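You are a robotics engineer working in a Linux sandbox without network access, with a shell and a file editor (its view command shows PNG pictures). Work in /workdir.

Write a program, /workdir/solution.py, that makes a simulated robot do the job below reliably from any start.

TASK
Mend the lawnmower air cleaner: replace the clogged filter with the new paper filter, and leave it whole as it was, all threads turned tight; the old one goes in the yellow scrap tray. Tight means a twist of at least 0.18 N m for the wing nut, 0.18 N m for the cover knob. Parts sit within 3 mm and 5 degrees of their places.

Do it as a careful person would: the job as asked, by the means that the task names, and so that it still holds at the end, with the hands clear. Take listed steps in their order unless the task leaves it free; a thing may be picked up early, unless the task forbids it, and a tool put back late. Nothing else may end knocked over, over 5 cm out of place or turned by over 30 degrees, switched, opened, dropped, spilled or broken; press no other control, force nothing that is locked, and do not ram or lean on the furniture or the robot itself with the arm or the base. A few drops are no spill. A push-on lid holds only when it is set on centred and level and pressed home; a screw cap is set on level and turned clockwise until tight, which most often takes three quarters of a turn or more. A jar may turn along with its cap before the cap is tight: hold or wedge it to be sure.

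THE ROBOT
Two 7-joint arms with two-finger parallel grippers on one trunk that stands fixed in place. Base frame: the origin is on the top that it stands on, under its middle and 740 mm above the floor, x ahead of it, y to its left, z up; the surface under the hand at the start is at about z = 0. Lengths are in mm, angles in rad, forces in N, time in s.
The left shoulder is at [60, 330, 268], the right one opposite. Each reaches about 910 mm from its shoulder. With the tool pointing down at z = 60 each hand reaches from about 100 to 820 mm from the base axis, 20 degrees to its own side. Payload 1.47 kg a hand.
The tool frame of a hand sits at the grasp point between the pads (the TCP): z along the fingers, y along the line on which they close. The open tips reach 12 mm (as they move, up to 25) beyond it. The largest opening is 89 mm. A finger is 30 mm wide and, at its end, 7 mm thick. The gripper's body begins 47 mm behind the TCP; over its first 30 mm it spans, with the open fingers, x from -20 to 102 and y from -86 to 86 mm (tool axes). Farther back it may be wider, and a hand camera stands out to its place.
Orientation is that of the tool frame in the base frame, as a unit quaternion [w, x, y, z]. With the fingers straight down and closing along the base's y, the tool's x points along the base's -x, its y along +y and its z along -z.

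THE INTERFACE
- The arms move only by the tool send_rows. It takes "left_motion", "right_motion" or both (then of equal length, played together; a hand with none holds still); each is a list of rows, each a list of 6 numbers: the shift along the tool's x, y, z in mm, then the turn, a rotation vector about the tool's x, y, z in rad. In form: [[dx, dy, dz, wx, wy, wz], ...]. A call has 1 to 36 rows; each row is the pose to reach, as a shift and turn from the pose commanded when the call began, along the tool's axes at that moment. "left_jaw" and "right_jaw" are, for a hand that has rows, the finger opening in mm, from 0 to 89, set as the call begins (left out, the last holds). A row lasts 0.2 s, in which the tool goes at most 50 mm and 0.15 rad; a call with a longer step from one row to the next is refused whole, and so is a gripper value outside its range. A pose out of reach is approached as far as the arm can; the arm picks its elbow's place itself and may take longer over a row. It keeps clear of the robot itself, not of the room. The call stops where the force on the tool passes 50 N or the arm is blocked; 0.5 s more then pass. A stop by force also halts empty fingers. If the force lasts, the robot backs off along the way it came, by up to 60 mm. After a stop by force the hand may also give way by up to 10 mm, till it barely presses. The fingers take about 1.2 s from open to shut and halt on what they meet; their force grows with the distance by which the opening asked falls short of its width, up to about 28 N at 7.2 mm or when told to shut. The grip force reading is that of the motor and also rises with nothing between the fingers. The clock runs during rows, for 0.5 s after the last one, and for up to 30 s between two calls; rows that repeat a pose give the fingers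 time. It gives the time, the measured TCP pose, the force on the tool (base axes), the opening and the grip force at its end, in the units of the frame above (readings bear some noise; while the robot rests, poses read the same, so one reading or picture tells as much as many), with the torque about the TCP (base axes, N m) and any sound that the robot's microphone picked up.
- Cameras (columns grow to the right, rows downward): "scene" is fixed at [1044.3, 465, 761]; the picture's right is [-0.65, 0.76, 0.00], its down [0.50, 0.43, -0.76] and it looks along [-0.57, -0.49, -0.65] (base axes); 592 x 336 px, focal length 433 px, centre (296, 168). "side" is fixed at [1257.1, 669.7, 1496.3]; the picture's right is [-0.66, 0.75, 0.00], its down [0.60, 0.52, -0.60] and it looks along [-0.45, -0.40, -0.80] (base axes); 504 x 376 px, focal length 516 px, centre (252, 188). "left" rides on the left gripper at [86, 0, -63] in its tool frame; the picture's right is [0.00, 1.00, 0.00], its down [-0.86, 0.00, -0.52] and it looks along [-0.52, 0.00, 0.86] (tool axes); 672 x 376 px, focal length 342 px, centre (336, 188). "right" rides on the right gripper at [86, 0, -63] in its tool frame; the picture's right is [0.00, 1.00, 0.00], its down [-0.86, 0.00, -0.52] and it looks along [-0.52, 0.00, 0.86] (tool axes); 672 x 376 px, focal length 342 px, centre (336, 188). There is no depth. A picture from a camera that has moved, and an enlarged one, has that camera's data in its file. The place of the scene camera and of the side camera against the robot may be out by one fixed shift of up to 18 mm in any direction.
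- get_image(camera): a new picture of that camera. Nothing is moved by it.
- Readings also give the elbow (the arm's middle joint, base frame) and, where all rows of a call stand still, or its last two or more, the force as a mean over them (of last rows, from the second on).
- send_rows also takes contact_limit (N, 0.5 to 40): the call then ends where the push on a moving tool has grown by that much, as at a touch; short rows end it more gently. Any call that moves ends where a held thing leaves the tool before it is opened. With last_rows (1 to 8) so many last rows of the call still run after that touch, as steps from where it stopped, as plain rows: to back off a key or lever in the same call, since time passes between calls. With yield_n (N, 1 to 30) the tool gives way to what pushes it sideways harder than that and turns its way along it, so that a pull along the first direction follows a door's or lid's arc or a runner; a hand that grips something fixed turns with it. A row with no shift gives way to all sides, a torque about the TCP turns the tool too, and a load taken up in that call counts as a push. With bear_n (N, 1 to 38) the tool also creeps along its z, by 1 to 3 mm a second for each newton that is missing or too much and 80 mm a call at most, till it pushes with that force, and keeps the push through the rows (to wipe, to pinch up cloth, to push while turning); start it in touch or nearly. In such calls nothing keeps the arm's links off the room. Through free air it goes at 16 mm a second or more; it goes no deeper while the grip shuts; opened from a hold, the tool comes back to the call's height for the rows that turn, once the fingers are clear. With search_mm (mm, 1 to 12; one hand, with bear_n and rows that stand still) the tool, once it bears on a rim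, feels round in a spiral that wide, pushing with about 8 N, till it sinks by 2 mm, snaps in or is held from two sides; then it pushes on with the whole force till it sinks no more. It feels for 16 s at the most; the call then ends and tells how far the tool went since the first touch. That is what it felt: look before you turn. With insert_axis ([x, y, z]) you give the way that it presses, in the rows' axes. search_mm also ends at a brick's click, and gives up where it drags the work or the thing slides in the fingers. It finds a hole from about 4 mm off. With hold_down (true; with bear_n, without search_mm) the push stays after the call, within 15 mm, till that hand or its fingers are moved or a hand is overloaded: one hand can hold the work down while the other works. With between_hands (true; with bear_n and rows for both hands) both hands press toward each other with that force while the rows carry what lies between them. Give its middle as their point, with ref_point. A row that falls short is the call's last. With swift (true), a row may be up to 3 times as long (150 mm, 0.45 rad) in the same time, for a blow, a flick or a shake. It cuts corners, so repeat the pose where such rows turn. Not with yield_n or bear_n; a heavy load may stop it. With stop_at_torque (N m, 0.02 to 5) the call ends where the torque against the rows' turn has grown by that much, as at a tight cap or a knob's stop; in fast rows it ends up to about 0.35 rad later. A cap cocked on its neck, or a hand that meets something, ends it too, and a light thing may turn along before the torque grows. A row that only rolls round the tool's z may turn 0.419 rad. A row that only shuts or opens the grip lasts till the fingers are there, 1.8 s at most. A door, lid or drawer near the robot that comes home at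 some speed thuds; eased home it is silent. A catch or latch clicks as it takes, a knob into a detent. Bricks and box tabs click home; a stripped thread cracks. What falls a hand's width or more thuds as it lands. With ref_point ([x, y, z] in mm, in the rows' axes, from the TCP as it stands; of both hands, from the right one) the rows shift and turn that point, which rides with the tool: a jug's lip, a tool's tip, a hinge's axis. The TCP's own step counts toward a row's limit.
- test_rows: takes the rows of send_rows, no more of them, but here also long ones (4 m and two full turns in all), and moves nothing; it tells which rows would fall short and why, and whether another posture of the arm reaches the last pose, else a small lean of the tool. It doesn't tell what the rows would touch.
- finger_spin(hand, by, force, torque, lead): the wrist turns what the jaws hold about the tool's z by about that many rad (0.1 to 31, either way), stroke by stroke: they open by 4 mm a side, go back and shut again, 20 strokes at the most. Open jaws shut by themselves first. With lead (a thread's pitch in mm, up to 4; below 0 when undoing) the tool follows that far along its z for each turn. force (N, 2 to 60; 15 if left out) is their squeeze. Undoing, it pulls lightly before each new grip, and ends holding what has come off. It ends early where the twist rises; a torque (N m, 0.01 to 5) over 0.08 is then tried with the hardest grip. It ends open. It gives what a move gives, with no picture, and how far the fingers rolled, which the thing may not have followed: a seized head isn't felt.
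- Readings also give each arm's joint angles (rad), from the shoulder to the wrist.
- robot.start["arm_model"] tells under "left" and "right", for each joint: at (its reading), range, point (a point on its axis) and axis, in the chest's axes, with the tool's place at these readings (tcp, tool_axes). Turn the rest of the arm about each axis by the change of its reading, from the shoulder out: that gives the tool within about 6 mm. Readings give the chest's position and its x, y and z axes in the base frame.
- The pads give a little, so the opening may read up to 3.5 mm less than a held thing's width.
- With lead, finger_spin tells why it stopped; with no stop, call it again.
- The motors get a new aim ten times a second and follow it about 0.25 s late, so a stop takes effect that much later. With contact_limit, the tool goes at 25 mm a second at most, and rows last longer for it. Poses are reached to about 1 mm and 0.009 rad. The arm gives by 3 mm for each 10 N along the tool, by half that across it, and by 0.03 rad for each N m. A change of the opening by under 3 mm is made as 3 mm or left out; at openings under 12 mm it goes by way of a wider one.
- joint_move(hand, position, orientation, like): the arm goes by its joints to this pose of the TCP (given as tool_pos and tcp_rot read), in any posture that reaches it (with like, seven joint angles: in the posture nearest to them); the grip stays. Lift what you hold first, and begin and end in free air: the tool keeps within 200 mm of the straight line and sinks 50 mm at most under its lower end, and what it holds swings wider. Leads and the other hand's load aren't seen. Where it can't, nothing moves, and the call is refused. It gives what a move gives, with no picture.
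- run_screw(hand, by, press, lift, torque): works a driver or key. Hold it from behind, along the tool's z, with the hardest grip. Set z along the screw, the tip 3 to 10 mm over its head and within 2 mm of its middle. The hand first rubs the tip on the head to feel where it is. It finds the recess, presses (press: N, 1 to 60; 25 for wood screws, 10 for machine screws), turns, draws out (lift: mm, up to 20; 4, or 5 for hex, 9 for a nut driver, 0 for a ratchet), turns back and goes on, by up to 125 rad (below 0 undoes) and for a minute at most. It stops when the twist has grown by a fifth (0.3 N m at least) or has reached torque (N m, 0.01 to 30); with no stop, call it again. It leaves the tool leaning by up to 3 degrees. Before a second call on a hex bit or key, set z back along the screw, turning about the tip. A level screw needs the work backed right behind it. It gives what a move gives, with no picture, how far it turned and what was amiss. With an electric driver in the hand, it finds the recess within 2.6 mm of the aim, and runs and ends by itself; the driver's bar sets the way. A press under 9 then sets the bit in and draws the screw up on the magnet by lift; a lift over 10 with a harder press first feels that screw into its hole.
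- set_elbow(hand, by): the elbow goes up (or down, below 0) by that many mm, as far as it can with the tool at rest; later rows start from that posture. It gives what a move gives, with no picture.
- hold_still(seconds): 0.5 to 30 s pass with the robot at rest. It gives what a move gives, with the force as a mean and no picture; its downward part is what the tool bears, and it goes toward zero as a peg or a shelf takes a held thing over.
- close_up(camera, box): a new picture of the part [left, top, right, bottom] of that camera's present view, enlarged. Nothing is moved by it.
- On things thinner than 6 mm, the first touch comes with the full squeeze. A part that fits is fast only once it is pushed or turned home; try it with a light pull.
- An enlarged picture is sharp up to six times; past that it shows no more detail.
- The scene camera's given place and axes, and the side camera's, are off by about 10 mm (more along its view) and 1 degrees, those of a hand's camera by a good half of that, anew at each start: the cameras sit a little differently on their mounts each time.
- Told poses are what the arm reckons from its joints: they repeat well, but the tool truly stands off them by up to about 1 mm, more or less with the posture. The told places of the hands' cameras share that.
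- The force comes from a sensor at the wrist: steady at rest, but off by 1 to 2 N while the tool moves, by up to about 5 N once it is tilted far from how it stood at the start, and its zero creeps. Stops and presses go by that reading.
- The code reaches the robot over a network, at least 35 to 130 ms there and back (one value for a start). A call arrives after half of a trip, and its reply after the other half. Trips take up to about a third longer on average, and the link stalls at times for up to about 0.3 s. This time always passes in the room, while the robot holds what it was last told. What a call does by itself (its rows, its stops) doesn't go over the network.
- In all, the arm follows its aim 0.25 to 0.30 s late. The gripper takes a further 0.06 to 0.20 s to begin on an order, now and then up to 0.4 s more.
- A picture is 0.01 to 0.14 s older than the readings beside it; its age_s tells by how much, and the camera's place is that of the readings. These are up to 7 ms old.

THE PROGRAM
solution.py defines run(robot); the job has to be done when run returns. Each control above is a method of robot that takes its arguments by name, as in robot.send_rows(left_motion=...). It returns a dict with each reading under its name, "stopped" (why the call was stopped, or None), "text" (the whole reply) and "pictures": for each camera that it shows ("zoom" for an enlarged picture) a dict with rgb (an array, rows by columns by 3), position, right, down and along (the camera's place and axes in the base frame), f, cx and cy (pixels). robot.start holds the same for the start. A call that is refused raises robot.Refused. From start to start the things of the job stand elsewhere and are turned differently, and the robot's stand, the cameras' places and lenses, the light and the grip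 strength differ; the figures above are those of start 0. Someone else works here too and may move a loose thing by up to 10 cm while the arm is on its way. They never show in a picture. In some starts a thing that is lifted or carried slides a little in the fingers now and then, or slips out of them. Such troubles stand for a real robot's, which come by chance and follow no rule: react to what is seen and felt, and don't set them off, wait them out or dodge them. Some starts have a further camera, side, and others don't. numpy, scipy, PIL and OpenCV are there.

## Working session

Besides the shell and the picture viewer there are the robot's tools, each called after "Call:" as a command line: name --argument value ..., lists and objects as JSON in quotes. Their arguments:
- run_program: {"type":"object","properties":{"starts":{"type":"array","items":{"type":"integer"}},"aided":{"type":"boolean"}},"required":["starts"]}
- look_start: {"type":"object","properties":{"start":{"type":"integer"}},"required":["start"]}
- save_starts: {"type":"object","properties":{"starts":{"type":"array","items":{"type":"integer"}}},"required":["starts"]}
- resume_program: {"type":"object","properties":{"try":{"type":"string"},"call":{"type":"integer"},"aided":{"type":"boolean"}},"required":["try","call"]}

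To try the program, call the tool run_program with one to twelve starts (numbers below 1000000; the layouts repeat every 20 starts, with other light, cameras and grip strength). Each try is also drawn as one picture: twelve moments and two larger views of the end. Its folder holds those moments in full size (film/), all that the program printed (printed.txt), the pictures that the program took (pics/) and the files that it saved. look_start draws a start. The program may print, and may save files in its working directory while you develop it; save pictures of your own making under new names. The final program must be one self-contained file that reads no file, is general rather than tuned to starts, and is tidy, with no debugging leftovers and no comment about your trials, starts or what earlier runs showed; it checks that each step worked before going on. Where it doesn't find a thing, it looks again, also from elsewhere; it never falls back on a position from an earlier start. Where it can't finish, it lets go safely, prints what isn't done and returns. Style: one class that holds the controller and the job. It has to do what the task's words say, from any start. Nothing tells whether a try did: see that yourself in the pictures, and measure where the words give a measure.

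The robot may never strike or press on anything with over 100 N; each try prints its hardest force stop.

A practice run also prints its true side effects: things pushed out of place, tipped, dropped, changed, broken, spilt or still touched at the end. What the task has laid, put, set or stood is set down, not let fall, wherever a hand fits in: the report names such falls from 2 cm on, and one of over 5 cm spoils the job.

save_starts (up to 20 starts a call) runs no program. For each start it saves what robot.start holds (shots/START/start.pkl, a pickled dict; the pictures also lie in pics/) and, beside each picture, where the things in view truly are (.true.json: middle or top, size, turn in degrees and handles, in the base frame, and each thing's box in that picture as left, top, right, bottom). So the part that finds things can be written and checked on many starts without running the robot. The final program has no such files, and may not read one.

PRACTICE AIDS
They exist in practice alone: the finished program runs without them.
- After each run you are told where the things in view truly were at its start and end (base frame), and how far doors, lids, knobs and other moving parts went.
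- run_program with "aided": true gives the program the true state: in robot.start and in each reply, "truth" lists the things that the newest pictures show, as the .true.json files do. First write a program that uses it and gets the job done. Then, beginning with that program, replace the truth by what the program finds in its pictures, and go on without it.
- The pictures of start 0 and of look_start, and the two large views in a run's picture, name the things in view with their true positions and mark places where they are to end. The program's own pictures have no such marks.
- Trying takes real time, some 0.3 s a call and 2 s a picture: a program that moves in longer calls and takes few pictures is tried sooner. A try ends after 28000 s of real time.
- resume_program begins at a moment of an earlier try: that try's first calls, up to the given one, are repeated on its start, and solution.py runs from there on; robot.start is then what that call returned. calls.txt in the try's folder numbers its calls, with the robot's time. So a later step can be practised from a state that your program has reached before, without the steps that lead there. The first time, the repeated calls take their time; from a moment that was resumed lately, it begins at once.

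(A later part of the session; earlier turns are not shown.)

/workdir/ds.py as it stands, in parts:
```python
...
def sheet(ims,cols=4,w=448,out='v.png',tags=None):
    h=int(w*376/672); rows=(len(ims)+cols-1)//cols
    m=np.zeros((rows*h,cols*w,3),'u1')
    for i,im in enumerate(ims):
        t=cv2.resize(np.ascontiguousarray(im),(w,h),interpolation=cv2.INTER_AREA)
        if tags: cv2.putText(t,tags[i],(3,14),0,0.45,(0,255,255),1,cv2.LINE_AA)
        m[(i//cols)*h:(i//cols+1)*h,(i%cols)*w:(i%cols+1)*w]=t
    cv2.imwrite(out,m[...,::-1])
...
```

```bash
cd /workdir
t(){ awk -v a=$2 -v b=$3 '{if($1 ~ /^[0-9]+$/) n=$1} n>=a&&n<=b' runs/$1/trace.txt | cut -c1-${4:-420}; }; t 023_start102 22 30 600; echo; t 023_start111 141 146 700; echo; t 023_start105 219 226 600; echo; t 023_start112 393 400 500
```

```text
22 get_image fetch/unscrew/view_carburettor/look taken
   NOTE carburettor 0.61 0.30 d[0.5 0.1] h29/-151.0 tip0.0 z0 | 0.61 0.30 d[0.5 0.1] h29/-151.0 tip0.0 z0
23 53.2 send_rows r remove/fetch/unscrew/travel [149.7 105.3 219.9] lean 0.0 q7 0.876 elb [  39. -293.  563.] F [0.0, -0.3, -0.4] Tz 0.0 w 47.6 None   
24 55.4 send_rows r remove/fetch/unscrew/travel [150.7 110.9 211. ] lean 0.0 q7 1.92 elb [  48. -287.  562.] F [-0.3, -0.2, -0.1] Tz 0.01 w 47.6 None   
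25 56.6 send_rows r remove/fetch/unscrew/travel [151.9 113.1 208.6] lean 0.01 q7 2.239 elb [  50. -286.  562.] F [-0.7, -0.2, -0.1] Tz 0.0 w 47.6 None   
26 58.5 send_rows r remove/fetch/unscrew/slide [151.1 112.9 180.3] lean 0.01 q7 2.29 elb [  67. -280.  561.] F [-0.4, -0.3, -0.3] Tz 0.01 w 47.6 None   
27 59.9 send_rows r fetch/unscrew/shut/jaws [151.6 113.2 180.5] lean 0.01 q7 2.292 elb [  68. -280.  561.] F [-0.5, -0.5, 0.6] Tz -0.01 w 33.5 None   
28 63.2 send_rows r remove/fetch/unscrew [151.5 114.8 180.7] lean 0.01 q7 -0.134 elb [  70. -279.  561.] F [1.7, 5.0, 0.0] Tz -0.02 w 32.8 knob  in-hand [-2. -0. 17.] tilt 0 yaw -19.0  ['right hand out of reach, approached as far as the arm can: row 13 (row 13: the arm would meet the other arm; short by 0.0 mm and 0.175 rad)']
TROUBLE a pose was out of reach
29 64.6 send_rows r recover/recover/jaws [151.5 114.8 180.6] lean 0.01 q7 -0.138 elb [  70. -279.  561.] F [-0.5, -0.3, -0.1] Tz 0.0 w 49.1 None   
30 67.1 send_rows r recover/recover/slide [151.6 113.3 217.6] lean 0.0 q7 -0.19 elb [  50. -287.  562.] F [-0.3, -0.3, -0.3] Tz -0.01 w 49.1 None   ['right hand out of reach, approached as far as the arm can: row 9 (row 9: the arm would meet the other arm; short by 5.0 mm and 0.0 rad)']
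TROUBLE a pose was out of reach

141 341.4 send_rows l fit/fetch/pick/slide [ 283.9 -300.2   52.9] lean 0.01 q7 0.391 elb [197. 103. 403.] F [-0.1, -0.1, -0.3] Tz -0.01 w 78.0 None   
142 343.4 send_rows l fetch/pick/shut/jaws [ 283.4 -300.    53.1] lean 0.0 q7 0.391 elb [197. 102. 402.] F [-0.1, -0.3, -0.1] Tz -0.03 w 56.0 None   
143 344.5 send_rows l fetch/pick/lift/slide [ 283.1 -300.5   63.7] lean 0.0 q7 0.387 elb [195. 103. 406.] F [-0.3, 0.1, -0.6] Tz -0.02 w 56.0 new filter  in-hand [ 1. -0. 28.] tilt 0 yaw 61.0  
144 347.6 send_rows l put_on_stud/view_carburettor/hop/travel [ 256.  -271.2  246. ] lean 0.0 q7 0.332 elb [166. 145. 476.] F [-0.3, 0.1, -0.6] Tz 0.0 w 56.0 new filter  in-hand [ 1.  0. 27.] tilt 0 yaw 59.0  ['left hand out of reach, approached as far as the arm can: row 12 (row 12: the arm would meet the other arm; short by 18.0 mm and 0.017 rad)']
TROUBLE a pose was out of reach
145 348.4 send_rows l recover/recover/jaws [ 256.1 -271.4  245.6] lean 0.0 q7 0.333 elb [166. 145. 475.] F [-0.2, 0.0, -0.7] Tz -0.01 w 56.0 new filter  in-hand [ 1.  0. 27.] tilt 0 yaw 59.0  
146 349.6 send_rows l recover/set_down/hop/travel [ 255.4 -268.2  245.9] lean 0.0 q7 0.349 elb [166. 148. 479.] F [0.0, 0.1, -0.9] Tz -0.02 w 56.0 new filter  in-hand [-0.  0. 27.] tilt 0 yaw 60.0  ['left hand out of reach, approached as far as the arm can: row 1 (row 1: the arm would meet the other arm; short by 9.0 mm and 0.052 rad)']
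TROUBLE a pose was out of reach

219 417.2 set_elbow r pick/hop/travel/mind_elbow [ 793.8 -134.3  127.3] lean 0.45 q7 -0.716 elb [ 325. -224.  183.] F [-0.4, 0.0, 0.2] Tz -0.02 w 74.4 None   ['right hand out of reach, approached as far as the arm can: row 1']
220 419.5 send_rows r fetch/pick/hop/travel [620.7 -41.9 210.9] lean 0.25 q7 -0.859 elb [214. -77. 240.] F [-0.1, 0.6, 0.1] Tz -0.02 w 78.4 None   
221 421.9 send_rows r fetch/pick/hop/travel [408.9  72.  154.2] lean 0.0 q7 -0.639 elb [ 85. -47. 178.] F [0.4, 0.1, 0.1] Tz 0.01 w 78.1 None   
222 422.8 send_rows r fetch/pick/hop/travel [408.8  72.2 154.4] lean 0.0 q7 -0.639 elb [ 85. -47. 178.] F [0.4, 0.0, 0.2] Tz 0.01 w 78.1 None   ["right hand out of reach, approached as far as the arm can: row 1 (row 1: the arm would meet the robot's body; short by 38.0 mm and 0.0 rad)"]
TROUBLE a pose was out of reach
223 424.0 send_rows r recover/recover/jaws [408.8  72.2 154.4] lean 0.0 q7 -0.639 elb [ 85. -47. 178.] F [0.3, 0.0, 0.2] Tz 0.01 w 88.7 None   
224 427.3 send_rows r recover/recover/slide [409.   72.2 214.5] lean 0.0 q7 -0.702 elb [ 66. -33. 255.] F [0.4, 0.1, 0.2] Tz 0.0 w 88.7 None   
225 test_rows fetch/pick/first_in_reach/reaches every row is in reach
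226 429.8 send_rows r fetch/pick/hop/travel [408.4  71.4  98.7] lean 0.0 q7 -0.641 elb [  5. -60. 380.] F [0.4, 0.1, 0.1] Tz 0.0 w 78.1 None   

393 876.0 send_rows r fit/travel [228.2  14.6 228.5] lean 0.0 q7 0.143 elb [ -69. -286.  533.] F [-0.5, 0.6, 0.6] Tz 0.01 w 47.9 None   
394 876.8 send_rows r fit/view_carburettor/hop/travel [215.3   6.9 228.1] lean 0.0 q7 0.138 elb [ -83. -294.  527.] F [-0.5, 0.6, 0.7] Tz 0.01 w 47.9 None   
395 get_image fit/view_carburettor/look taken
   NOTE carburettor 0.61 0.23 d[-0.   1.1] h17/-164.0 tip0.0 z0 | 0.61 0.24 d[0.  1.1] h17/-164.0 tip0.0 z0
   NOTE seat 0.00 0.24 d[227.7  14.7] h0/None tip0.0 z154
396 881.7 send_rows r stow/hop/travel [ 342.6 -416.1  399.7] lean 0.07 q7 0.438 elb [ -46. -259.  537.] F [-0.9, 0.7, 1.0] Tz 0.02 w 88.8 None  stopped in row 20 (right hand): the force on the tool passed its limit at 61 N (the readings are from after the stop); the commanded pose is now the m ['stops so far: 1, the hardest at 61 N']
```

```bash
cd /workdir && grep -h -E "NOTE (seat|tight|rests)|TROUBLE" runs/023_start103/trace.txt runs/023_start106/trace.txt runs/023_start112/trace.txt | cut -c1-200; grep -h "NOTE seat" runs/02[23]*/trace.txt | awk '{print $4,$NF}' | sort -k2 | tr '\n' ';'
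```

```text
TROUBLE the new filter slipped out of the fingers
   NOTE rests [-0.02852723  0.00548138  0.10123746]
   NOTE seat 0.00 0.27 d[427.1  37.1] h0/None tip0.0 z78
   NOTE rests [ 0.00601693 -0.01626176  0.19973547]
   NOTE tight 0.41
   NOTE seat 0.00 0.31 d[428.9  35.9] h61/None tip0.0 z134
TROUBLE the nut is not seen on its seat
   NOTE rests [-0.00934683 -0.00743026 -0.49776163]
   NOTE tight 0.5
   NOTE seat 0.00 0.29 d[428.   35.8] h43/None tip0.0 z134
TROUBLE the nut is not seen on its seat
   NOTE rests [ 0.0028178   0.01749625 -0.19902823]
   NOTE tight 0.46
   NOTE seat 0.00 0.32 d[428.2  36. ] h60/None tip0.0 z134
TROUBLE the nut is not seen on its seat
   NOTE rests [0.00617514 0.02439123 0.0011451 ]
TROUBLE the nut did not catch its thread
TROUBLE the nut is stuck
TROUBLE the nut is stuck
TROUBLE the nut is stuck
   NOTE rests [ 1.27985326e-02 -3.55905418e-04  5.27765551e-05]
   NOTE seat 0.00 0.25 d[612.2  71.7] h0/None tip0.0 z78
   NOTE rests [-0.03847781 -0.00461615 -0.50059894]
   NOTE tight 0.39
   NOTE seat 0.00 0.31 d[611.7  70.9] h-5/None tip0.0 z134
TROUBLE the nut is not seen on its seat
   NOTE rests [ 0.00838585 -0.00447027 -0.00228284]
   NOTE tight 0.41
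   NOTE seat 0.00 0.31 d[611.4  70.8] h168/None tip0.0 z134
TROUBLE the nut is not seen on its seat
   NOTE rests [-0.0120103   0.0264974   0.00096782]
   NOTE tight 0.4
   NOTE seat 0.00 0.28 d[611.4  70.9] h152/None tip0.0 z134
TROUBLE the nut is not seen on its seat
   NOTE rests [-0.03063945 -0.0066634  -0.3994941 ]
   NOTE tight 0.37
   NOTE seat 0.00 0.31 d[611.5  70.9] h169/None tip0.0 z134
TROUBLE the nut is not seen on its seat
   NOTE rests [ 0.0332882  -0.00717946 -0.10087042]
TROUBLE the nut did not catch its thread
TROUBLE the nut is stuck
TROUBLE the nut is stuck
TROUBLE the old filter slipped out of the fingers
   NOTE rests [ 0.01772365 -0.00515672  0.50130244]
   NOTE seat 0.00 0.34 d[228.1  14.5] h-0/None tip0.0 z78
   NOTE rests [0.00093726 0.02065808 0.59800236]
   NOTE tight 0.47
   NOTE seat 0.00 0.31 d[229.3  13.8] h61/None tip0.0 z134
TROUBLE the nut is not seen on its seat
   NOTE rests [-0.03523609 -0.02549809  0.39911712]
   NOTE tight 0.44
   NOTE seat 0.00 0.31 d[228.   14.5] h77/None tip0.0 z130
   NOTE rests [0.01230862 0.01257434 0.00254123]
   NOTE seat 0.00 0.29 d[228.2  15.4] h-0/None tip0.0 z72
   NOTE rests [-0.08603706 -0.05982424  0.70391587]
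   NOTE tight 0.39
   NOTE seat 0.00 0.24 d[227.7  14.7] h0/None tip0.0 z154
0.24 z130;0.25 z130;0.25 z130;0.26 z130;0.27 z130;0.31 z130;0.31 z130;0.37 z130;0.37 z130;0.28 z134;0.29 z134;0.31 z134;0.31 z134;0.31 z134;0.31 z134;0.31 z134;0.32 z134;0.24 z154;0.26 z154;0.28 z154;0.29 z154;0.29 z154;0.30 z154;0.30 z154;0.31 z154;0.31 z154;0.24 z72;0.25 z72;0.27 z72;0.27 z72;0.28 z72;0.28 z72;0.28 z72;0.28 z72;0.29 z72;0.24 z78;0.25 z78;0.26 z78;0.27 z78;0.30 z78;0.32 z78;0.32 z78;0.32 z78;0.33 z78;0.34 z78;0.36 z78;
```

```bash
cd /workdir && ls runs/023_start102/film | head -20; python3 - <<'EOF'
import cv2,glob,numpy as np,ds
ims=[];tags=[]
for r in ('102','111','112','108'):
    im=cv2.imread(f'runs/023_start{r}/film.png')[618:980,:640,::-1]; ims.append(im); tags.append(r)
ds.sheet(ims,2,640,tags=tags)
EOF
for r in 102 111 112 105; do grep -E "stow" runs/023_start$r/trace.txt | cut -c1-150 | head -4; done; grep -E "set_elbow" runs/023_start105/trace.txt | cut -c1-130
```

```text
00_0s.png
01_8s.png
02_16s.png
03_23s.png
04_30s.png
05_37s.png
06_48s.png
07_55s.png
08_63s.png
09_68s.png
10_74s.png
11_76s.png
5 23.3 send_rows l use/stow/hop/travel [388.7 667.3 399.8] lean 0.0 q7 2.002 elb [ 98. 368. 561.] F [-0.6, -0.1, 0.0] Tz 0.0 w 88.9 None   
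6 24.2 set_elbow l survey/use/stow [388.6 667.  399.4] lean 0.0 q7 2.002 elb [ 97. 368. 561.] F [-0.4, 0.1, -0.4] Tz 0.0 w 88.9 None   ['left hand out
39 75.6 send_rows r stow/hop/travel [151.5 113.3 217.5] lean 0.0 q7 -0.19 elb [  50. -287.  562.] F [-0.2, -0.3, -0.4] Tz -0.01 w 88.9 None   ['right 
5 18.1 send_rows r use/stow/hop/travel [ 388.3 -667.4  401. ] lean 0.0 q7 1.997 elb [  98. -369.  561.] F [0.2, -0.4, 0.4] Tz 0.02 w 88.8 None   
6 19.0 set_elbow r survey/use/stow [ 387.9 -667.4  400.5] lean 0.0 q7 1.997 elb [  97. -369.  561.] F [0.1, -0.4, 0.0] Tz 0.0 w 88.8 None   ['right ha
5 23.3 send_rows l use/stow/hop/travel [388.  667.3 399.5] lean 0.0 q7 2.002 elb [ 98. 369. 561.] F [-0.2, 0.9, 0.0] Tz 0.0 w 88.8 None   
6 24.2 set_elbow l survey/use/stow [388.  666.8 400. ] lean 0.0 q7 2.002 elb [ 98. 369. 561.] F [0.1, 0.3, 0.1] Tz 0.01 w 88.8 None   ['left hand out 
396 881.7 send_rows r stow/hop/travel [ 342.6 -416.1  399.7] lean 0.07 q7 0.438 elb [ -46. -259.  537.] F [-0.9, 0.7, 1.0] Tz 0.02 w 88.8 None  stoppe
5 24.4 send_rows l use/stow/hop/travel [117.9 665.5 400.4] lean 0.0 q7 2.126 elb [  5. 266. 554.] F [-0.1, 0.1, 0.1] Tz 0.0 w 88.7 None   
6 25.4 set_elbow l survey/use/stow [118.4 665.3 400.2] lean 0.0 q7 2.126 elb [  5. 266. 554.] F [-0.2, 0.0, -0.1] Tz 0.0 w 88.7 None   ['left hand out
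386 751.6 send_rows r stow/hop/travel [ 574.1 -131.   400. ] lean 0.01 q7 -0.232 elb [ 190. -170.  483.] F [0.1, 0.6, 0.4] Tz 0.01 w 88.3 None   
387 752.8 set_elbow r stow/hop/travel/mind_elbow [ 574.8 -130.8  399.8] lean 0.0 q7 -0.33 elb [ 210. -148.  450.] F [0.5, 0.5, -0.1] Tz 0.01 w 88.3 No
6 25.4 set_elbow l survey/use/stow [118.4 665.3 400.2] lean 0.0 q7 2.126 elb [  5. 266. 554.] F [-0.2, 0.0, -0.1] Tz 0.0 w 88.7 No
8 29.0 set_elbow r calibrate/hop/travel/mind_elbow [552.8 -86.5 429.3] lean 0.0 q7 1.33 elb [ 221. -154.  446.] F [0.1, 0.2, 0.2] 
9 30.4 set_elbow r calibrate/hop/travel/mind_elbow [552.7 -86.6 429.4] lean 0.0 q7 1.354 elb [ 253. -158.  415.] F [0.2, 0.3, 0.1]
10 31.9 set_elbow r calibrate/hop/travel/mind_elbow [552.8 -86.8 429.5] lean 0.0 q7 1.574 elb [ 286. -183.  394.] F [0.2, 0.2, 0.2
13 36.2 set_elbow r calibrate/hop/travel/mind_elbow [606.5 -57.  239.8] lean 0.0 q7 1.602 elb [ 306. -166.  234.] F [0.2, 0.1, 0.4
14 37.2 set_elbow r calibrate/hop/travel/mind_elbow [606.5 -56.7 239.5] lean 0.0 q7 1.641 elb [ 310. -172.  233.] F [0.1, 0.2, 0.2
15 38.2 set_elbow r calibrate/hop/travel/mind_elbow [606.5 -56.7 239.6] lean 0.0 q7 1.672 elb [ 313. -177.  232.] F [0.1, 0.2, 0.1
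17 41.5 set_elbow r calibrate/hop/travel/mind_elbow [593.2 -92.5 239.9] lean 0.0 q7 0.503 elb [ 306. -172.  214.] F [0.1, 0.2, 0.1
18 42.5 set_elbow r calibrate/hop/travel/mind_elbow [593.1 -92.5 239.9] lean 0.0 q7 0.541 elb [ 310. -178.  213.] F [0.2, 0.2, 0.4
19 43.5 set_elbow r calibrate/hop/travel/mind_elbow [593.1 -92.5 239.9] lean 0.0 q7 0.581 elb [ 313. -184.  212.] F [0.0, 0.3, 0.4
22 46.8 set_elbow r calibrate/hop/travel/mind_elbow [589.9 -98.9 235.2] lean 0.0 q7 0.365 elb [ 312. -186.  204.] F [0.2, 0.0, 0.2
23 47.8 set_elbow r calibrate/hop/travel/mind_elbow [589.9 -99.  235.3] lean 0.0 q7 0.407 elb [ 316. -192.  203.] F [0.3, -0.1, 0.
24 48.8 set_elbow r calibrate/hop/travel/mind_elbow [589.9 -99.  235.3] lean 0.0 q7 0.443 elb [ 319. -198.  203.] F [0.2, 0.1, 0.3
26 52.1 set_elbow r calibrate/hop/travel/mind_elbow [564.7 -65.5 294.7] lean 0.0 q7 -0.298 elb [ 296. -149.  258.] F [0.0, 0.3, 0.
27 53.1 set_elbow r calibrate/hop/travel/mind_elbow [564.6 -65.1 295. ] lean 0.0 q7 -0.274 elb [ 298. -152.  257.] F [0.1, 0.0, 0.
28 54.1 set_elbow r calibrate/hop/travel/mind_elbow [564.5 -65.1 294.9] lean 0.0 q7 -0.215 elb [ 304. -160.  254.] F [0.0, 0.1, 0.
31 57.1 set_elbow r calibrate/hop/travel/mind_elbow [539.8 -31.1 294.4] lean 0.0 q7 -0.805 elb [ 285. -136.  253.] F [0.1, 0.2, 0.
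32 58.1 set_elbow r calibrate/hop/travel/mind_elbow [540.2 -31.2 294.9] lean 0.0 q7 -0.764 elb [ 289. -141.  252.] F [-0.1, 0.2, 0
33 59.1 set_elbow r calibrate/hop/travel/mind_elbow [540.2 -31.1 294.8] lean 0.0 q7 -0.728 elb [ 293. -146.  251.] F [0.0, 0.0, 0.
35 62.4 set_elbow r calibrate/hop/travel/mind_elbow [575.7 -67.8 294.8] lean 0.0 q7 -1.892 elb [ 300. -154.  263.] F [0.1, 0.1, 0.
36 63.4 set_elbow r calibrate/hop/travel/mind_elbow [575.6 -67.9 294.8] lean 0.0 q7 -1.852 elb [ 304. -160.  261.] F [0.1, 0.0, 0.
37 64.5 set_elbow r calibrate/hop/travel/mind_elbow [575.7 -67.9 294.8] lean 0.0 q7 -1.815 elb [ 308. -165.  260.] F [0.2, 0.3, 0.
40 70.7 set_elbow r view_carburettor/hop/travel/mind_elbow [582.8 -75.7 234.6] lean 0.0 q7 -1.986 elb [ 308. -177.  206.] F [0.1, 
41 71.8 set_elbow r view_carburettor/hop/travel/mind_elbow [582.7 -75.6 234.8] lean 0.0 q7 -1.944 elb [ 311. -183.  206.] F [0.2, 
42 72.8 set_elbow r view_carburettor/hop/travel/mind_elbow [582.7 -75.7 234.7] lean 0.0 q7 -1.908 elb [ 314. -188.  205.] F [0.1, 
44 76.2 set_elbow r view_carburettor/hop/travel/mind_elbow [587.9 -73.1 234.5] lean 0.0 q7 -1.147 elb [ 295. -155.  215.] F [0.0, 
45 77.2 set_elbow r view_carburettor/hop/travel/mind_elbow [587.7 -72.9 234.6] lean 0.0 q7 -1.112 elb [ 298. -160.  213.] F [0.1, 
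46 78.2 set_elbow r view_carburettor/hop/travel/mind_elbow [587.8 -72.9 234.8] lean 0.0 q7 -1.075 elb [ 302. -166.  211.] F [0.1, 
49 82.4 set_elbow r fetch/unscrew/travel/mind_elbow [591.9 -70.5 228. ] lean 0.0 q7 -0.105 elb [ 313. -186.  206.] F [0.1, 0.0, 0.
50 83.4 set_elbow r fetch/unscrew/travel/mind_elbow [591.8 -70.3 228.2] lean 0.0 q7 -0.051 elb [ 318. -195.  205.] F [0.0, 0.3, 0.
51 84.4 set_elbow r fetch/unscrew/travel/mind_elbow [591.8 -70.3 228.2] lean 0.0 q7 -0.052 elb [ 318. -195.  205.] F [0.0, 0.3, 0.
53 88.1 set_elbow r fetch/unscrew/travel/mind_elbow [597.7 -67.7 219.2] lean 0.0 q7 0.864 elb [ 313. -187.  203.] F [-0.1, -0.1, 0
54 89.1 set_elbow r fetch/unscrew/travel/mind_elbow [597.6 -67.4 219.4] lean 0.0 q7 0.913 elb [ 317. -195.  203.] F [-0.3, -0.1, 0
55 90.1 set_elbow r fetch/unscrew/travel/mind_elbow [597.7 -67.4 219.4] lean 0.0 q7 0.911 elb [ 317. -194.  203.] F [-0.3, -0.1, 0
57 93.8 set_elbow r fetch/unscrew/travel/mind_elbow [603.9 -64.6 210.7] lean 0.0 q7 1.852 elb [ 309. -182.  202.] F [0.1, -0.1, 0.
58 94.8 set_elbow r fetch/unscrew/travel/mind_elbow [603.7 -64.2 210.9] lean 0.0 q7 1.878 elb [ 312. -186.  201.] F [0.1, 0.5, 0.1
59 95.8 set_elbow r fetch/unscrew/travel/mind_elbow [603.7 -64.3 210.9] lean 0.0 q7 1.913 elb [ 315. -192.  201.] F [0.1, 0.1, 0.1
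90 186.1 set_elbow r unscrew/lift/travel/mind_elbow [605.4 -63.9 205.2] lean 0.01 q7 -2.546 elb [ 296. -161.  205.] F [0.3, 0.1, -
91 187.1 set_elbow r unscrew/lift/travel/mind_elbow [605.4 -63.9 205.4] lean 0.0 q7 -2.503 elb [ 301. -168.  203.] F [0.2, 0.1, 0.
92 188.1 set_elbow r unscrew/lift/travel/mind_elbow [605.4 -63.8 205.5] lean 0.01 q7 -2.471 elb [ 304. -173.  202.] F [0.2, 0.0, 0
94 190.2 set_elbow r set_down/hop/travel/mind_elbow [605.4 -63.8 209.5] lean 0.0 q7 -2.45 elb [ 307. -177.  204.] F [0.2, 0.2, 0.0
95 191.2 set_elbow r set_down/hop/travel/mind_elbow [605.4 -63.8 209.5] lean 0.01 q7 -2.424 elb [ 310. -181.  203.] F [0.2, 0.0, -
96 192.2 set_elbow r set_down/hop/travel/mind_elbow [605.4 -63.7 209.6] lean 0.01 q7 -2.386 elb [ 313. -188.  202.] F [0.4, 0.0, 0
195 392.2 set_elbow r scrap/hop/travel/mind_elbow [ 821.2 -108.   154.9] lean 0.45 q7 -0.417 elb [ 304. -161.  292.] F [0.4, -0.3,
196 393.4 set_elbow r scrap/hop/travel/mind_elbow [ 821.6 -107.9  154.7] lean 0.45 q7 -0.36 elb [ 310. -169.  262.] F [0.0, -0.4, 
197 394.7 set_elbow r scrap/hop/travel/mind_elbow [ 821.3 -107.4  154.7] lean 0.45 q7 -0.251 elb [ 320. -190.  232.] F [0.3, -0.4,
201 397.2 set_elbow r set_down/hop/travel/mind_elbow [ 821.3 -107.7  144.4] lean 0.45 q7 -0.093 elb [ 332. -227.  207.] F [0.2, -0
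202 398.2 set_elbow r set_down/hop/travel/mind_elbow [ 821.3 -107.4  144.4] lean 0.45 q7 -0.058 elb [ 335. -235.  205.] F [0.0, -0
203 399.2 set_elbow r set_down/hop/travel/mind_elbow [ 821.4 -107.6  144.5] lean 0.45 q7 -0.04 elb [ 336. -240.  205.] F [0.4, -0.
205 402.7 set_elbow r set_down/hop/travel/mind_elbow [ 816.9 -111.3  112. ] lean 0.45 q7 -0.679 elb [ 335. -231.  211.] F [0.0, 0.
206 403.7 set_elbow r set_down/hop/travel/mind_elbow [ 816.9 -111.4  112.1] lean 0.45 q7 -0.658 elb [ 336. -236.  208.] F [-0.3, -
207 404.7 set_elbow r set_down/hop/travel/mind_elbow [ 816.9 -111.   112. ] lean 0.45 q7 -0.641 elb [ 337. -240.  207.] F [-0.3, 0
211 410.0 set_elbow r scrap/set_down/travel/mind_elbow [ 817.1 -111.1   59.9] lean 0.45 q7 -0.74 elb [ 326. -222.  191.] F [-0.3, 
212 411.0 set_elbow r scrap/set_down/travel/mind_elbow [ 817.  -111.2   59.5] lean 0.45 q7 -0.719 elb [ 327. -227.  187.] F [-0.2,
213 412.0 set_elbow r scrap/set_down/travel/mind_elbow [ 817.1 -111.    59.9] lean 0.45 q7 -0.7 elb [ 328. -231.  185.] F [-0.4, -
217 415.2 set_elbow r pick/hop/travel/mind_elbow [ 793.9 -134.2  127.3] lean 0.45 q7 -0.756 elb [ 322. -214.  189.] F [-0.4, -0.1,
218 416.2 set_elbow r pick/hop/travel/mind_elbow [ 793.9 -134.2  127.5] lean 0.45 q7 -0.731 elb [ 324. -220.  185.] F [-0.4, 0.1, 
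219 417.2 set_elbow r pick/hop/travel/mind_elbow [ 793.8 -134.3  127.3] lean 0.45 q7 -0.716 elb [ 325. -224.  183.] F [-0.4, 0.0, 
267 492.5 set_elbow r view_carburettor/hop/travel/mind_elbow [568.  -84.7 218.6] lean 0.0 q7 -1.993 elb [ 144. -113.  453.] F [0.5
337 643.6 set_elbow r pick/hop/travel/mind_elbow [ 436.4 -142.1  228.1] lean 0.0 q7 -2.501 elb [  11. -158.  506.] F [0.7, 0.2, 0.
387 752.8 set_elbow r stow/hop/travel/mind_elbow [ 574.8 -130.8  399.8] lean 0.0 q7 -0.33 elb [ 210. -148.  450.] F [0.5, 0.5, -0.
388 754.1 set_elbow r stow/hop/travel/mind_elbow [ 574.9 -130.7  399.7] lean 0.0 q7 -0.384 elb [ 236. -141.  416.] F [0.3, 0.0, 0.
389 755.4 set_elbow r stow/hop/travel/mind_elbow [ 574.8 -130.9  399.8] lean 0.0 q7 -0.36 elb [ 267. -151.  385.] F [0.7, 0.1, 0.2
```

View /workdir/v.png

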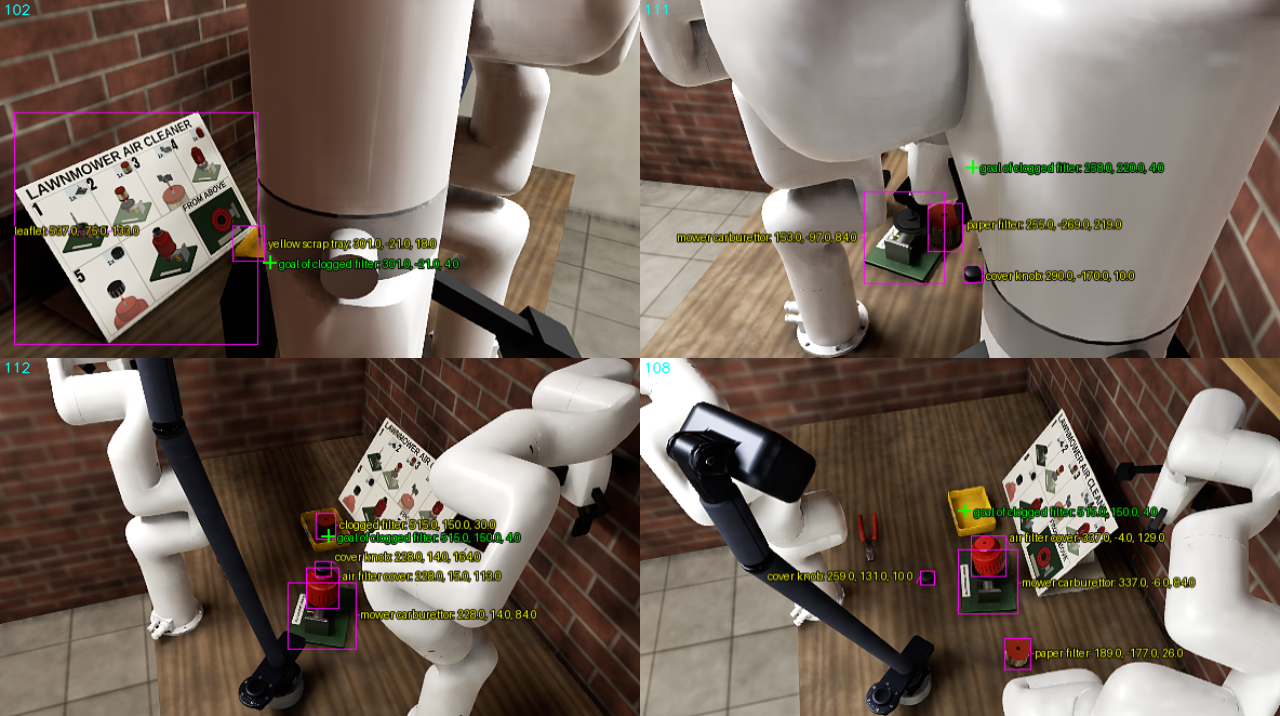

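```bash
cd /workdir && cat > tr.sh <<'EOF'
#!/bin/bash
# tr.sh RUN from to [width]
awk -v a=$2 -v b=$3 '{if($1 ~ /^[0-9]+$/) n=$1} n>=a&&n<=b' runs/$1/trace.txt | sed -e 's/send_rows //' -e 's/hop\/travel/hop/' -e 's/stopped in row/row/' -e 's/  */ /g' | cut -c1-${4:-260}
EOF
chmod +x tr.sh; n=$(grep -n "STEP fit ('new" runs/023_start113/trace.txt | cut -d: -f1); sed -n "$n,+32p" runs/023_start113/trace.txt | sed -e 's/send_rows //' -e 's/  */ /g' | cut -c1-120; echo; ./tr.sh 023_start107 176 200 330; echo; ./tr.sh 023_start108 71 90 400
```

```text
STEP fit ('new filter',)
135 test_rows fetch/pick/first_in_reach/reaches every row is in reach
136 325.0 l fetch/pick/hop/travel [ 223.8 -269.2 88. ] lean 0.6 q7 1.182 elb [239. 126. 391.] F [0.1, -0.4, -0.4] Tz -0.
137 get_image fetch/pick/locate/look taken
 NOTE new filter 0.31 0.26 d[3.6 0.2] h0/30.0 tip0.0 z0 | 0.31 0.25 d[3.6 0.2] h0/30.0 tip0.0 z0
138 325.9 l fit/fetch/pick/travel [ 226.4 -266.7 87.6] lean 0.6 q7 1.178 elb [240. 128. 392.] F [0.2, -0.3, -0.5] Tz -0.
139 328.3 l fit/fetch/pick/slide [ 201.2 -266.8 50.7] lean 0.6 q7 1.176 elb [239. 124. 388.] F [0.1, -0.5, -0.6] Tz -0.0
140 330.1 l fetch/pick/shut/jaws [ 201.2 -266.7 51.2] lean 0.6 q7 1.176 elb [239. 124. 388.] F [0.5, -0.4, -0.1] Tz -0.0
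141 331.1 l fetch/pick/lift/slide [ 201.3 -266.9 61.2] lean 0.6 q7 1.182 elb [238. 126. 393.] F [0.3, -0.3, -0.7] Tz -0.
142 test_rows fetch/set_down/first_in_reach/reaches every row is in reach
143 339.3 l fetch/set_down/hop/travel [338.4 386.4 156.4] lean 0.59 q7 0.73 elb [ 30. 312. 564.] F [0.2, 0.1, -1.2] Tz 0
144 340.8 l fetch/set_down/hop/travel [338.4 386.4 71.9] lean 0.59 q7 0.574 elb [ 87. 346. 564.] F [-0.1, 0.2, -1.0] Tz 
145 342.7 l fit/fetch/set_down/slide [339.4 386.1 51.4] lean 0.59 q7 0.527 elb [105. 356. 561.] F [-0.6, 0.0, 0.0] Tz 0.
146 344.0 l fit/fetch/set_down/jaws [339.4 386. 51.4] lean 0.59 q7 0.527 elb [105. 356. 561.] F [-0.4, 0.0, -0.5] Tz 0.0
147 345.6 l fit/fetch/set_down/travel [338.7 429.6 113.4] lean 0.6 q7 0.597 elb [ 75. 345. 565.] F [-0.1, 0.1, -0.8] Tz 
148 get_image fetch/set_down/locate/look taken
 NOTE new filter 0.36 0.26 d[-0.6 1.6] h-0/121.0 tip0.0 z0 | 0.36 0.27 d[-0.6 1.7] h-0/121.0 tip0.0 z0
149 test_rows fetch/pick/first_in_reach/reaches every row is in reach
150 347.8 l fetch/pick/hop/travel [339.3 377.6 97.7] lean 0.0 q7 1.234 elb [ -3. 276. 554.] F [0.2, 0.1, -0.4] Tz 0.0 w 
151 get_image fetch/pick/locate/look taken
 NOTE new filter 0.60 0.23 d[-0.5 1.3] h-0/121.0 tip0.0 z0 | 0.60 0.23 d[-0.5 1.2] h-0/121.0 tip0.0 z0
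152 348.8 l fit/fetch/pick/travel [339.3 377.7 97.9] lean 0.0 q7 1.232 elb [ -4. 276. 554.] F [0.0, 0.3, -0.3] Tz 0.01 w
153 351.1 l fit/fetch/pick/slide [339.1 376.9 53.3] lean 0.0 q7 1.253 elb [ 42. 297. 563.] F [-0.1, 0.1, -0.6] Tz -0.01 
154 353.0 l fetch/pick/shut/jaws [339.2 376.8 53.5] lean 0.0 q7 1.253 elb [ 41. 297. 563.] F [0.0, 0.2, -0.3] Tz 0.0 w 5
155 354.0 l fetch/pick/lift/slide [339.1 376.6 63.3] lean 0.0 q7 1.248 elb [ 29. 292. 562.] F [0.1, 0.2, -0.8] Tz -0.01 
156 360.7 l put_on_stud/view_carburettor/hop/travel [242.6 -13.3 247.1] lean 0.0 q7 -0.319 elb [ -1. 331. 559.] F [0.3, 
157 get_image fit/put_on_stud/view_carburettor/look taken
 NOTE carburettor 0.39 0.24 d[ 1. -0.4] h90/-90.0 tip0.0 z0 | 0.39 0.24 d[ 1. -0.3] h90/-90.0 tip0.0 z0
158 362.5 l fit/put_on_stud/travel [188.4 -47. 230.8] lean 0.0 q7 -0.169 elb [ 2. 327. 560.] F [-0.1, 0.1, -0.9] Tz 0.01
159 367.5 l fit/put_on_stud/slide [189.2 -47.1 131.4] lean 0.0 q7 -0.089 elb [ 45. 298. 564.] F [0.2, 0.5, 0.3] Tz 0.0 w
 NOTE rests [-0.00542719 -0.00942768 0.0016222 ]
160 368.9 l fit/jaws [189.5 -46.3 131.3] lean 0.0 q7 -0.093 elb [ 44. 299. 564.] F [0.1, 0.3, -0.4] Tz 0.0 w 78.0 new fi
161 370.3 l fit/travel [188.8 -46.6 227.9] lean 0.0 q7 -0.168 elb [ 3. 327. 560.] F [0.1, 0.1, -0.5] Tz 0.0 w 78.0 None 

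176 get_image fetch/pick/locate/look taken
 NOTE nut 0.39 0.37 d[1. 0.1] h10/-80.0 tip0.0 z0 | 0.38 0.38 d[0.9 0.1] h8/-80.0 tip0.0 z0
177 395.1 l fit/fetch/pick/travel [179.9 -81.5 71.2] lean 0.0 q7 -0.019 elb [107. 250. 551.] F [-0.3, 0.1, -0.1] Tz 0.01 w 46.0 None 
178 397.5 l fit/fetch/pick/slide [180.8 -81.6 27. ] lean 0.0 q7 0.073 elb [132. 223. 537.] F [-0.4, -0.1, -0.6] Tz 0.02 w 46.0 None 
 MOVED nut [180. -81. 7.] [230. -35. 7.]
179 398.9 l fetch/pick/shut/jaws [180.5 -81.4 26.7] lean 0.0 q7 0.075 elb [132. 223. 536.] F [-0.3, 0.0, -0.5] Tz 0.02 w 0.0 None 
TROUBLE the grip missed the nut
180 400.1 l recover/recover/jaws [180.5 -81.4 26.6] lean 0.0 q7 0.075 elb [132. 223. 536.] F [-0.3, -0.1, -0.4] Tz 0.02 w 16.0 None 
181 403.1 l recover/recover/slide [180.9 -81.1 86.7] lean 0.0 q7 -0.049 elb [ 98. 258. 554.] F [-0.2, 0.1, -0.6] Tz 0.01 w 16.0 None 
182 test_rows fetch/pick/first_in_reach/reaches every row is in reach
183 407.0 l fetch/pick/hop [175.9 -49.6 67.9] lean 0.6 q7 0.431 elb [ 62. 239. 551.] F [0.9, -0.5, -0.3] Tz -0.05 w 46.0 None 
184 get_image fetch/pick/locate/look taken
 NOTE nut 0.00 0.02 d[-54.2 -45.1] h178/-78.0 tip0.0 z0 | 0.00 0.02 d[-44.6 -47.7] h150/-78.0 tip0.0 z0
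 NOTE nut 0.18 0.08 d[ 25.2 -85.1] h51/-78.0 tip0.0 z10 | 0.18 0.08 d[ 25.2 -85.2] h49/-78.0 tip0.0 z10 | 0.15 0.04 d[ 87.2 -95.7] h86/-78.0 tip0.0 z10 | 0.14 0.03 d[ 80.4 -91.3] h63/-78.0 tip0.0 z10
185 412.7 l pick/find/hop [181.2 -81.1 320.6] lean 0.0 q7 -1.522 elb [ 87. 335. 564.] F [0.4, 0.4, 0.3] Tz 0.01 w 88.8 None 
186 get_image fetch/pick/find/look taken
 NOTE nut -0.00 0.02 d[-42.6 -49.5] h151/-78.0 tip0.0 z0 | -0.00 0.02 d[-46.7 -38.8] h169/-78.0 tip0.0 z0
 NOTE nut 0.34 0.40 d[ 0.9 -0.2] h13/-78.0 tip0.0 z0 | 0.34 0.41 d[ 0.9 -0.2] h13/-78.0 tip0.0 z0 | 0.15 0.24 d[-75.8 214.9] h15/-78.0 tip0.0 z0 | 0.15 0.23 d[-75.9 214.9] h15/-78.0 tip0.0 z0
187 test_rows fetch/pick/first_in_reach/reaches every row is in reach
188 419.1 l fetch/pick/hop [224.1 -4.3 67.7] lean 0.6 q7 -0.152 elb [128. 308. 557.] F [0.7, -0.4, -0.4] Tz -0.04 w 46.0 None 
189 get_image fetch/pick/locate/look taken
 NOTE nut 0.43 0.50 d[-0.1 -0.2] h11/-78.0 tip0.0 z0 | 0.42 0.50 d[-0.1 -0.2] h11/-78.0 tip0.0 z0
190 420.3 l fit/fetch/pick/travel [222.3 -4.3 67.6] lean 0.6 q7 -0.147 elb [126. 307. 557.] F [0.6, -0.4, -0.2] Tz -0.03 w 46.0 None 
191 422.8 l fit/fetch/pick/slide [228.5 -28.4 30.4] lean 0.6 q7 -1.103 elb [262. 298. 484.] F [0.8, 0.1, -0.2] Tz -0.05 w 46.0 None 
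192 424.6 l fetch/pick/shut/jaws [228.3 -28.7 32.7] lean 0.6 q7 -1.1 elb [258. 297. 488.] F [-0.4, 1.1, 6.1] Tz 0.0 w 4.0 None 
 MOVED nut [230. -35. 7.] [232. -41. 7.]
TROUBLE the grip missed the nut
193 426.2 l recover/recover/jaws [228.3 -28.6 32.6] lean 0.6 q7 -1.1 elb [258. 297. 488.] F [0.5, -0.5, -0.3] Tz -0.02 w 20.0 None 
194 429.4 l recover/recover/slide [220.5 5.1 79.4] lean 0.6 q7 -1.114 elb [187. 364. 535.] F [0.6, -0.5, -0.3] Tz -0.03 w 20.0 None 
195 test_rows fetch/pick/first_in_reach/reaches every row is in reach
196 432.2 l fetch/pick/hop [230. -34.9 71.2] lean 0.0 q7 -0.236 elb [ 89. 266. 557.] F [-0.5, 0.4, -0.4] Tz 0.02 w 46.0 None 
197 get_image fetch/pick/locate/look taken
 NOTE nut 0.34 0.35 d[0.7 0.2] h12/-77.0 tip0.0 z0 | 0.31 0.33 d[0.6 0.2] h21/-77.0 tip0.0 z0
198 test_rows fetch/pick/first_in_reach/reaches every row is in reach
199 435.8 l fetch/pick/hop [223.1 6.2 52.5] lean 1.0 q7 -3.021 elb [ 89. 298. 563.] F [0.9, -1.0, 0.1] Tz -0.08 w 46.0 None 
200 get_image fetch/pick/locate/look taken
 NOTE nut 0.46 0.46 d[ 0.7 -0.6] h14/-77.0 tip0.0 z0 | 0.46 0.47 d[ 0.7 -0.6] h14/-77.0 tip0.0 z0

71 168.1 r fetch/pick/lift/slide [337.7 -5.6 170.1] lean 0.0 q7 -0.07 elb [ 70. -296. 564.] F [0.3, -0.1, -0.9] Tz -0.01 w 47.6 cover in-hand [-1. -0. 47.] tilt 0 yaw -144.0 
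72 170.3 r fetch/pick/lift/travel [337.4 -5.3 265.4] lean 0.0 q7 -0.12 elb [ 38. -305. 564.] F [-0.1, -0.1, -1.0] Tz 0.0 w 47.6 cover in-hand [-1. 0. 46.] tilt 0 yaw -144.0 
73 171.2 r fetch/pick/lift/travel [337.5 -5.6 272. ] lean 0.0 q7 -0.122 elb [ 37. -305. 564.] F [0.3, 0.0, -0.9] Tz -0.01 w 47.6 cover in-hand [-1. -1. 47.] tilt 0 yaw -144.0 
74 172.6 r remove/set_down/hop [341.2 49. 284.3] lean 0.0 q7 0.272 elb [ 85. -290. 562.] F [0.3, -0.1, -0.1] Tz 0.0 w 20.8 cover in-hand [-35. 40. 155.] tilt 12 yaw -143.0 row 4 (right hand): the held thing left the tool; the commanded pose is now the measured one ['heard: thud']
TROUBLE the cover slipped out of the fingers
75 173.4 r recover/recover/jaws [341.2 49.1 284.3] lean 0.0 q7 0.267 elb [ 84. -290. 562.] F [0.2, -0.1, 0.0] Tz 0.0 w 0.0 cover in-hand [-35. 40. 155.] tilt 12 yaw -143.0 
76 174.6 r recover/recover/jaws [341.2 49.1 284.2] lean 0.0 q7 0.267 elb [ 84. -290. 562.] F [0.1, -0.2, -0.1] Tz 0.0 w 15.9 None 
77 179.2 hold_still r recover/recover [341.2 49.1 284.2] lean 0.0 q7 0.267 elb [ 84. -290. 562.] F [0.1, -0.1, -0.1] Tz -0.01 w 15.9 None 
78 get_image recover/recover/locate/look taken
 NOTE cover 0.14 0.09 d[-60.5 -68.2] h331/-143.0 tip1.6 z10 | 0.14 0.04 d[-68.2 -50.3] h-0/-143.0 tip0.0 z10 | 0.14 0.04 d[-68.7 -48.2] h-0/-143.0 tip0.0 z10 | 0.13 0.10 d[-47.1 -73.4] h207/-143.0 tip1.6 z10
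79 181.8 r recover/find/hop [340.9 49. 311.9] lean 0.0 q7 1.25 elb [ 81. -291. 562.] F [0.2, 0.2, -0.3] Tz -0.01 w 88.8 None 
80 183.2 r recover/find/hop [341. 48.8 320.1] lean 0.01 q7 1.58 elb [ 80. -291. 562.] F [0.3, -0.1, -0.1] Tz -0.01 w 88.8 None 
81 get_image recover/recover/find/look taken
 NOTE cover 0.26 0.11 d[-10.7 318. ] h219/-143.0 tip1.6 z0 | 0.23 0.10 d[ -8.2 314.2] h231/-143.0 tip1.6 z0 | 0.19 0.18 d[-38.3 -7.6] h269/-143.0 tip1.6 z10 | 0.14 0.08 d[-10.2 331.3] h-0/-143.0 tip3.1 z0
82 185.8 r recover/find/hop [341.6 49.1 320.6] lean 0.0 q7 -0.021 elb [ 83. -291. 562.] F [0.2, 0.0, -0.1] Tz -0.01 w 88.8 None 
83 get_image recover/recover/find/look taken
 NOTE cover 0.28 0.16 d[-35.9 -45.5] h116/-143.0 tip1.6 z10 | 0.21 0.13 d[-39.5 -50.5] h326/-143.0 tip1.6 z10 | 0.17 0.15 d[-16.4 -53.8] h-0/-143.0 tip0.0 z10 | 0.13 0.05 d[ -45.8 -104. ] h-0/-143.0 tip3.1 z10
84 187.9 r recover/find/hop [341.3 49.5 320.6] lean 0.01 q7 -1.611 elb [ 85. -290. 562.] F [0.2, -0.3, -0.2] Tz -0.01 w 88.8 None 
85 get_image recover/recover/find/look taken
 NOTE cover 0.19 0.15 d[ 40.5 -37. ] h94/-143.0 tip1.6 z10 | 0.19 0.18 d[ 23.2 -56.5] h156/-143.0 tip1.6 z0 | 0.18 0.14 d[ 16.7 -52.7] h310/-143.0 tip1.6 z0 | 0.12 0.13 d[ 46.7 -39.1] h308/-143.0 tip1.6 z10
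86 190.6 r recover/find/hop [362.4 67.7 319.9] lean 0.0 q7 -0.564 elb [ 114. -279. 556.] F [0.4, 0.2, -0.7] Tz -0.02 w 88.8 None 
87 192.8 r recover/find/hop [384.3 87.5 320. ] lean 0.0 q7 0.538 elb [ 141. -262. 546.] F [0.2, -0.3, 0.0] Tz 0.0 w 88.8 None 
88 195.1 r recover/find/hop [406.5 107.9 320. ] lean 0.0 q7 1.614 elb [ 161. -240. 533.] F [0.1, -0.3, 0.1] Tz 0.0 w 88.8 None 
89 195.9 r recover/find/hop [408.1 109. 319.9] lean 0.0 q7 1.677 elb [ 162. -239. 532.] F [0.2, 0.1, -0.1] Tz -0.01 w 88.8 None 
90 get_image recover/recover/find/look taken
 NOTE cover 0.26 0.10 d[-59.2 -34.9] h307/-143.0 tip1.6 z10 | 0.22 0.12 d[ 1.6 326. ] h44/-143.0 tip1.6 z0 | 0.21 0.11 d[ -6.3 328.8] h254/-143.0 tip1.6 z0 | 0.17 0.08 d[ -5.4 334.6] h0/-143.0 tip3.1 z0
```

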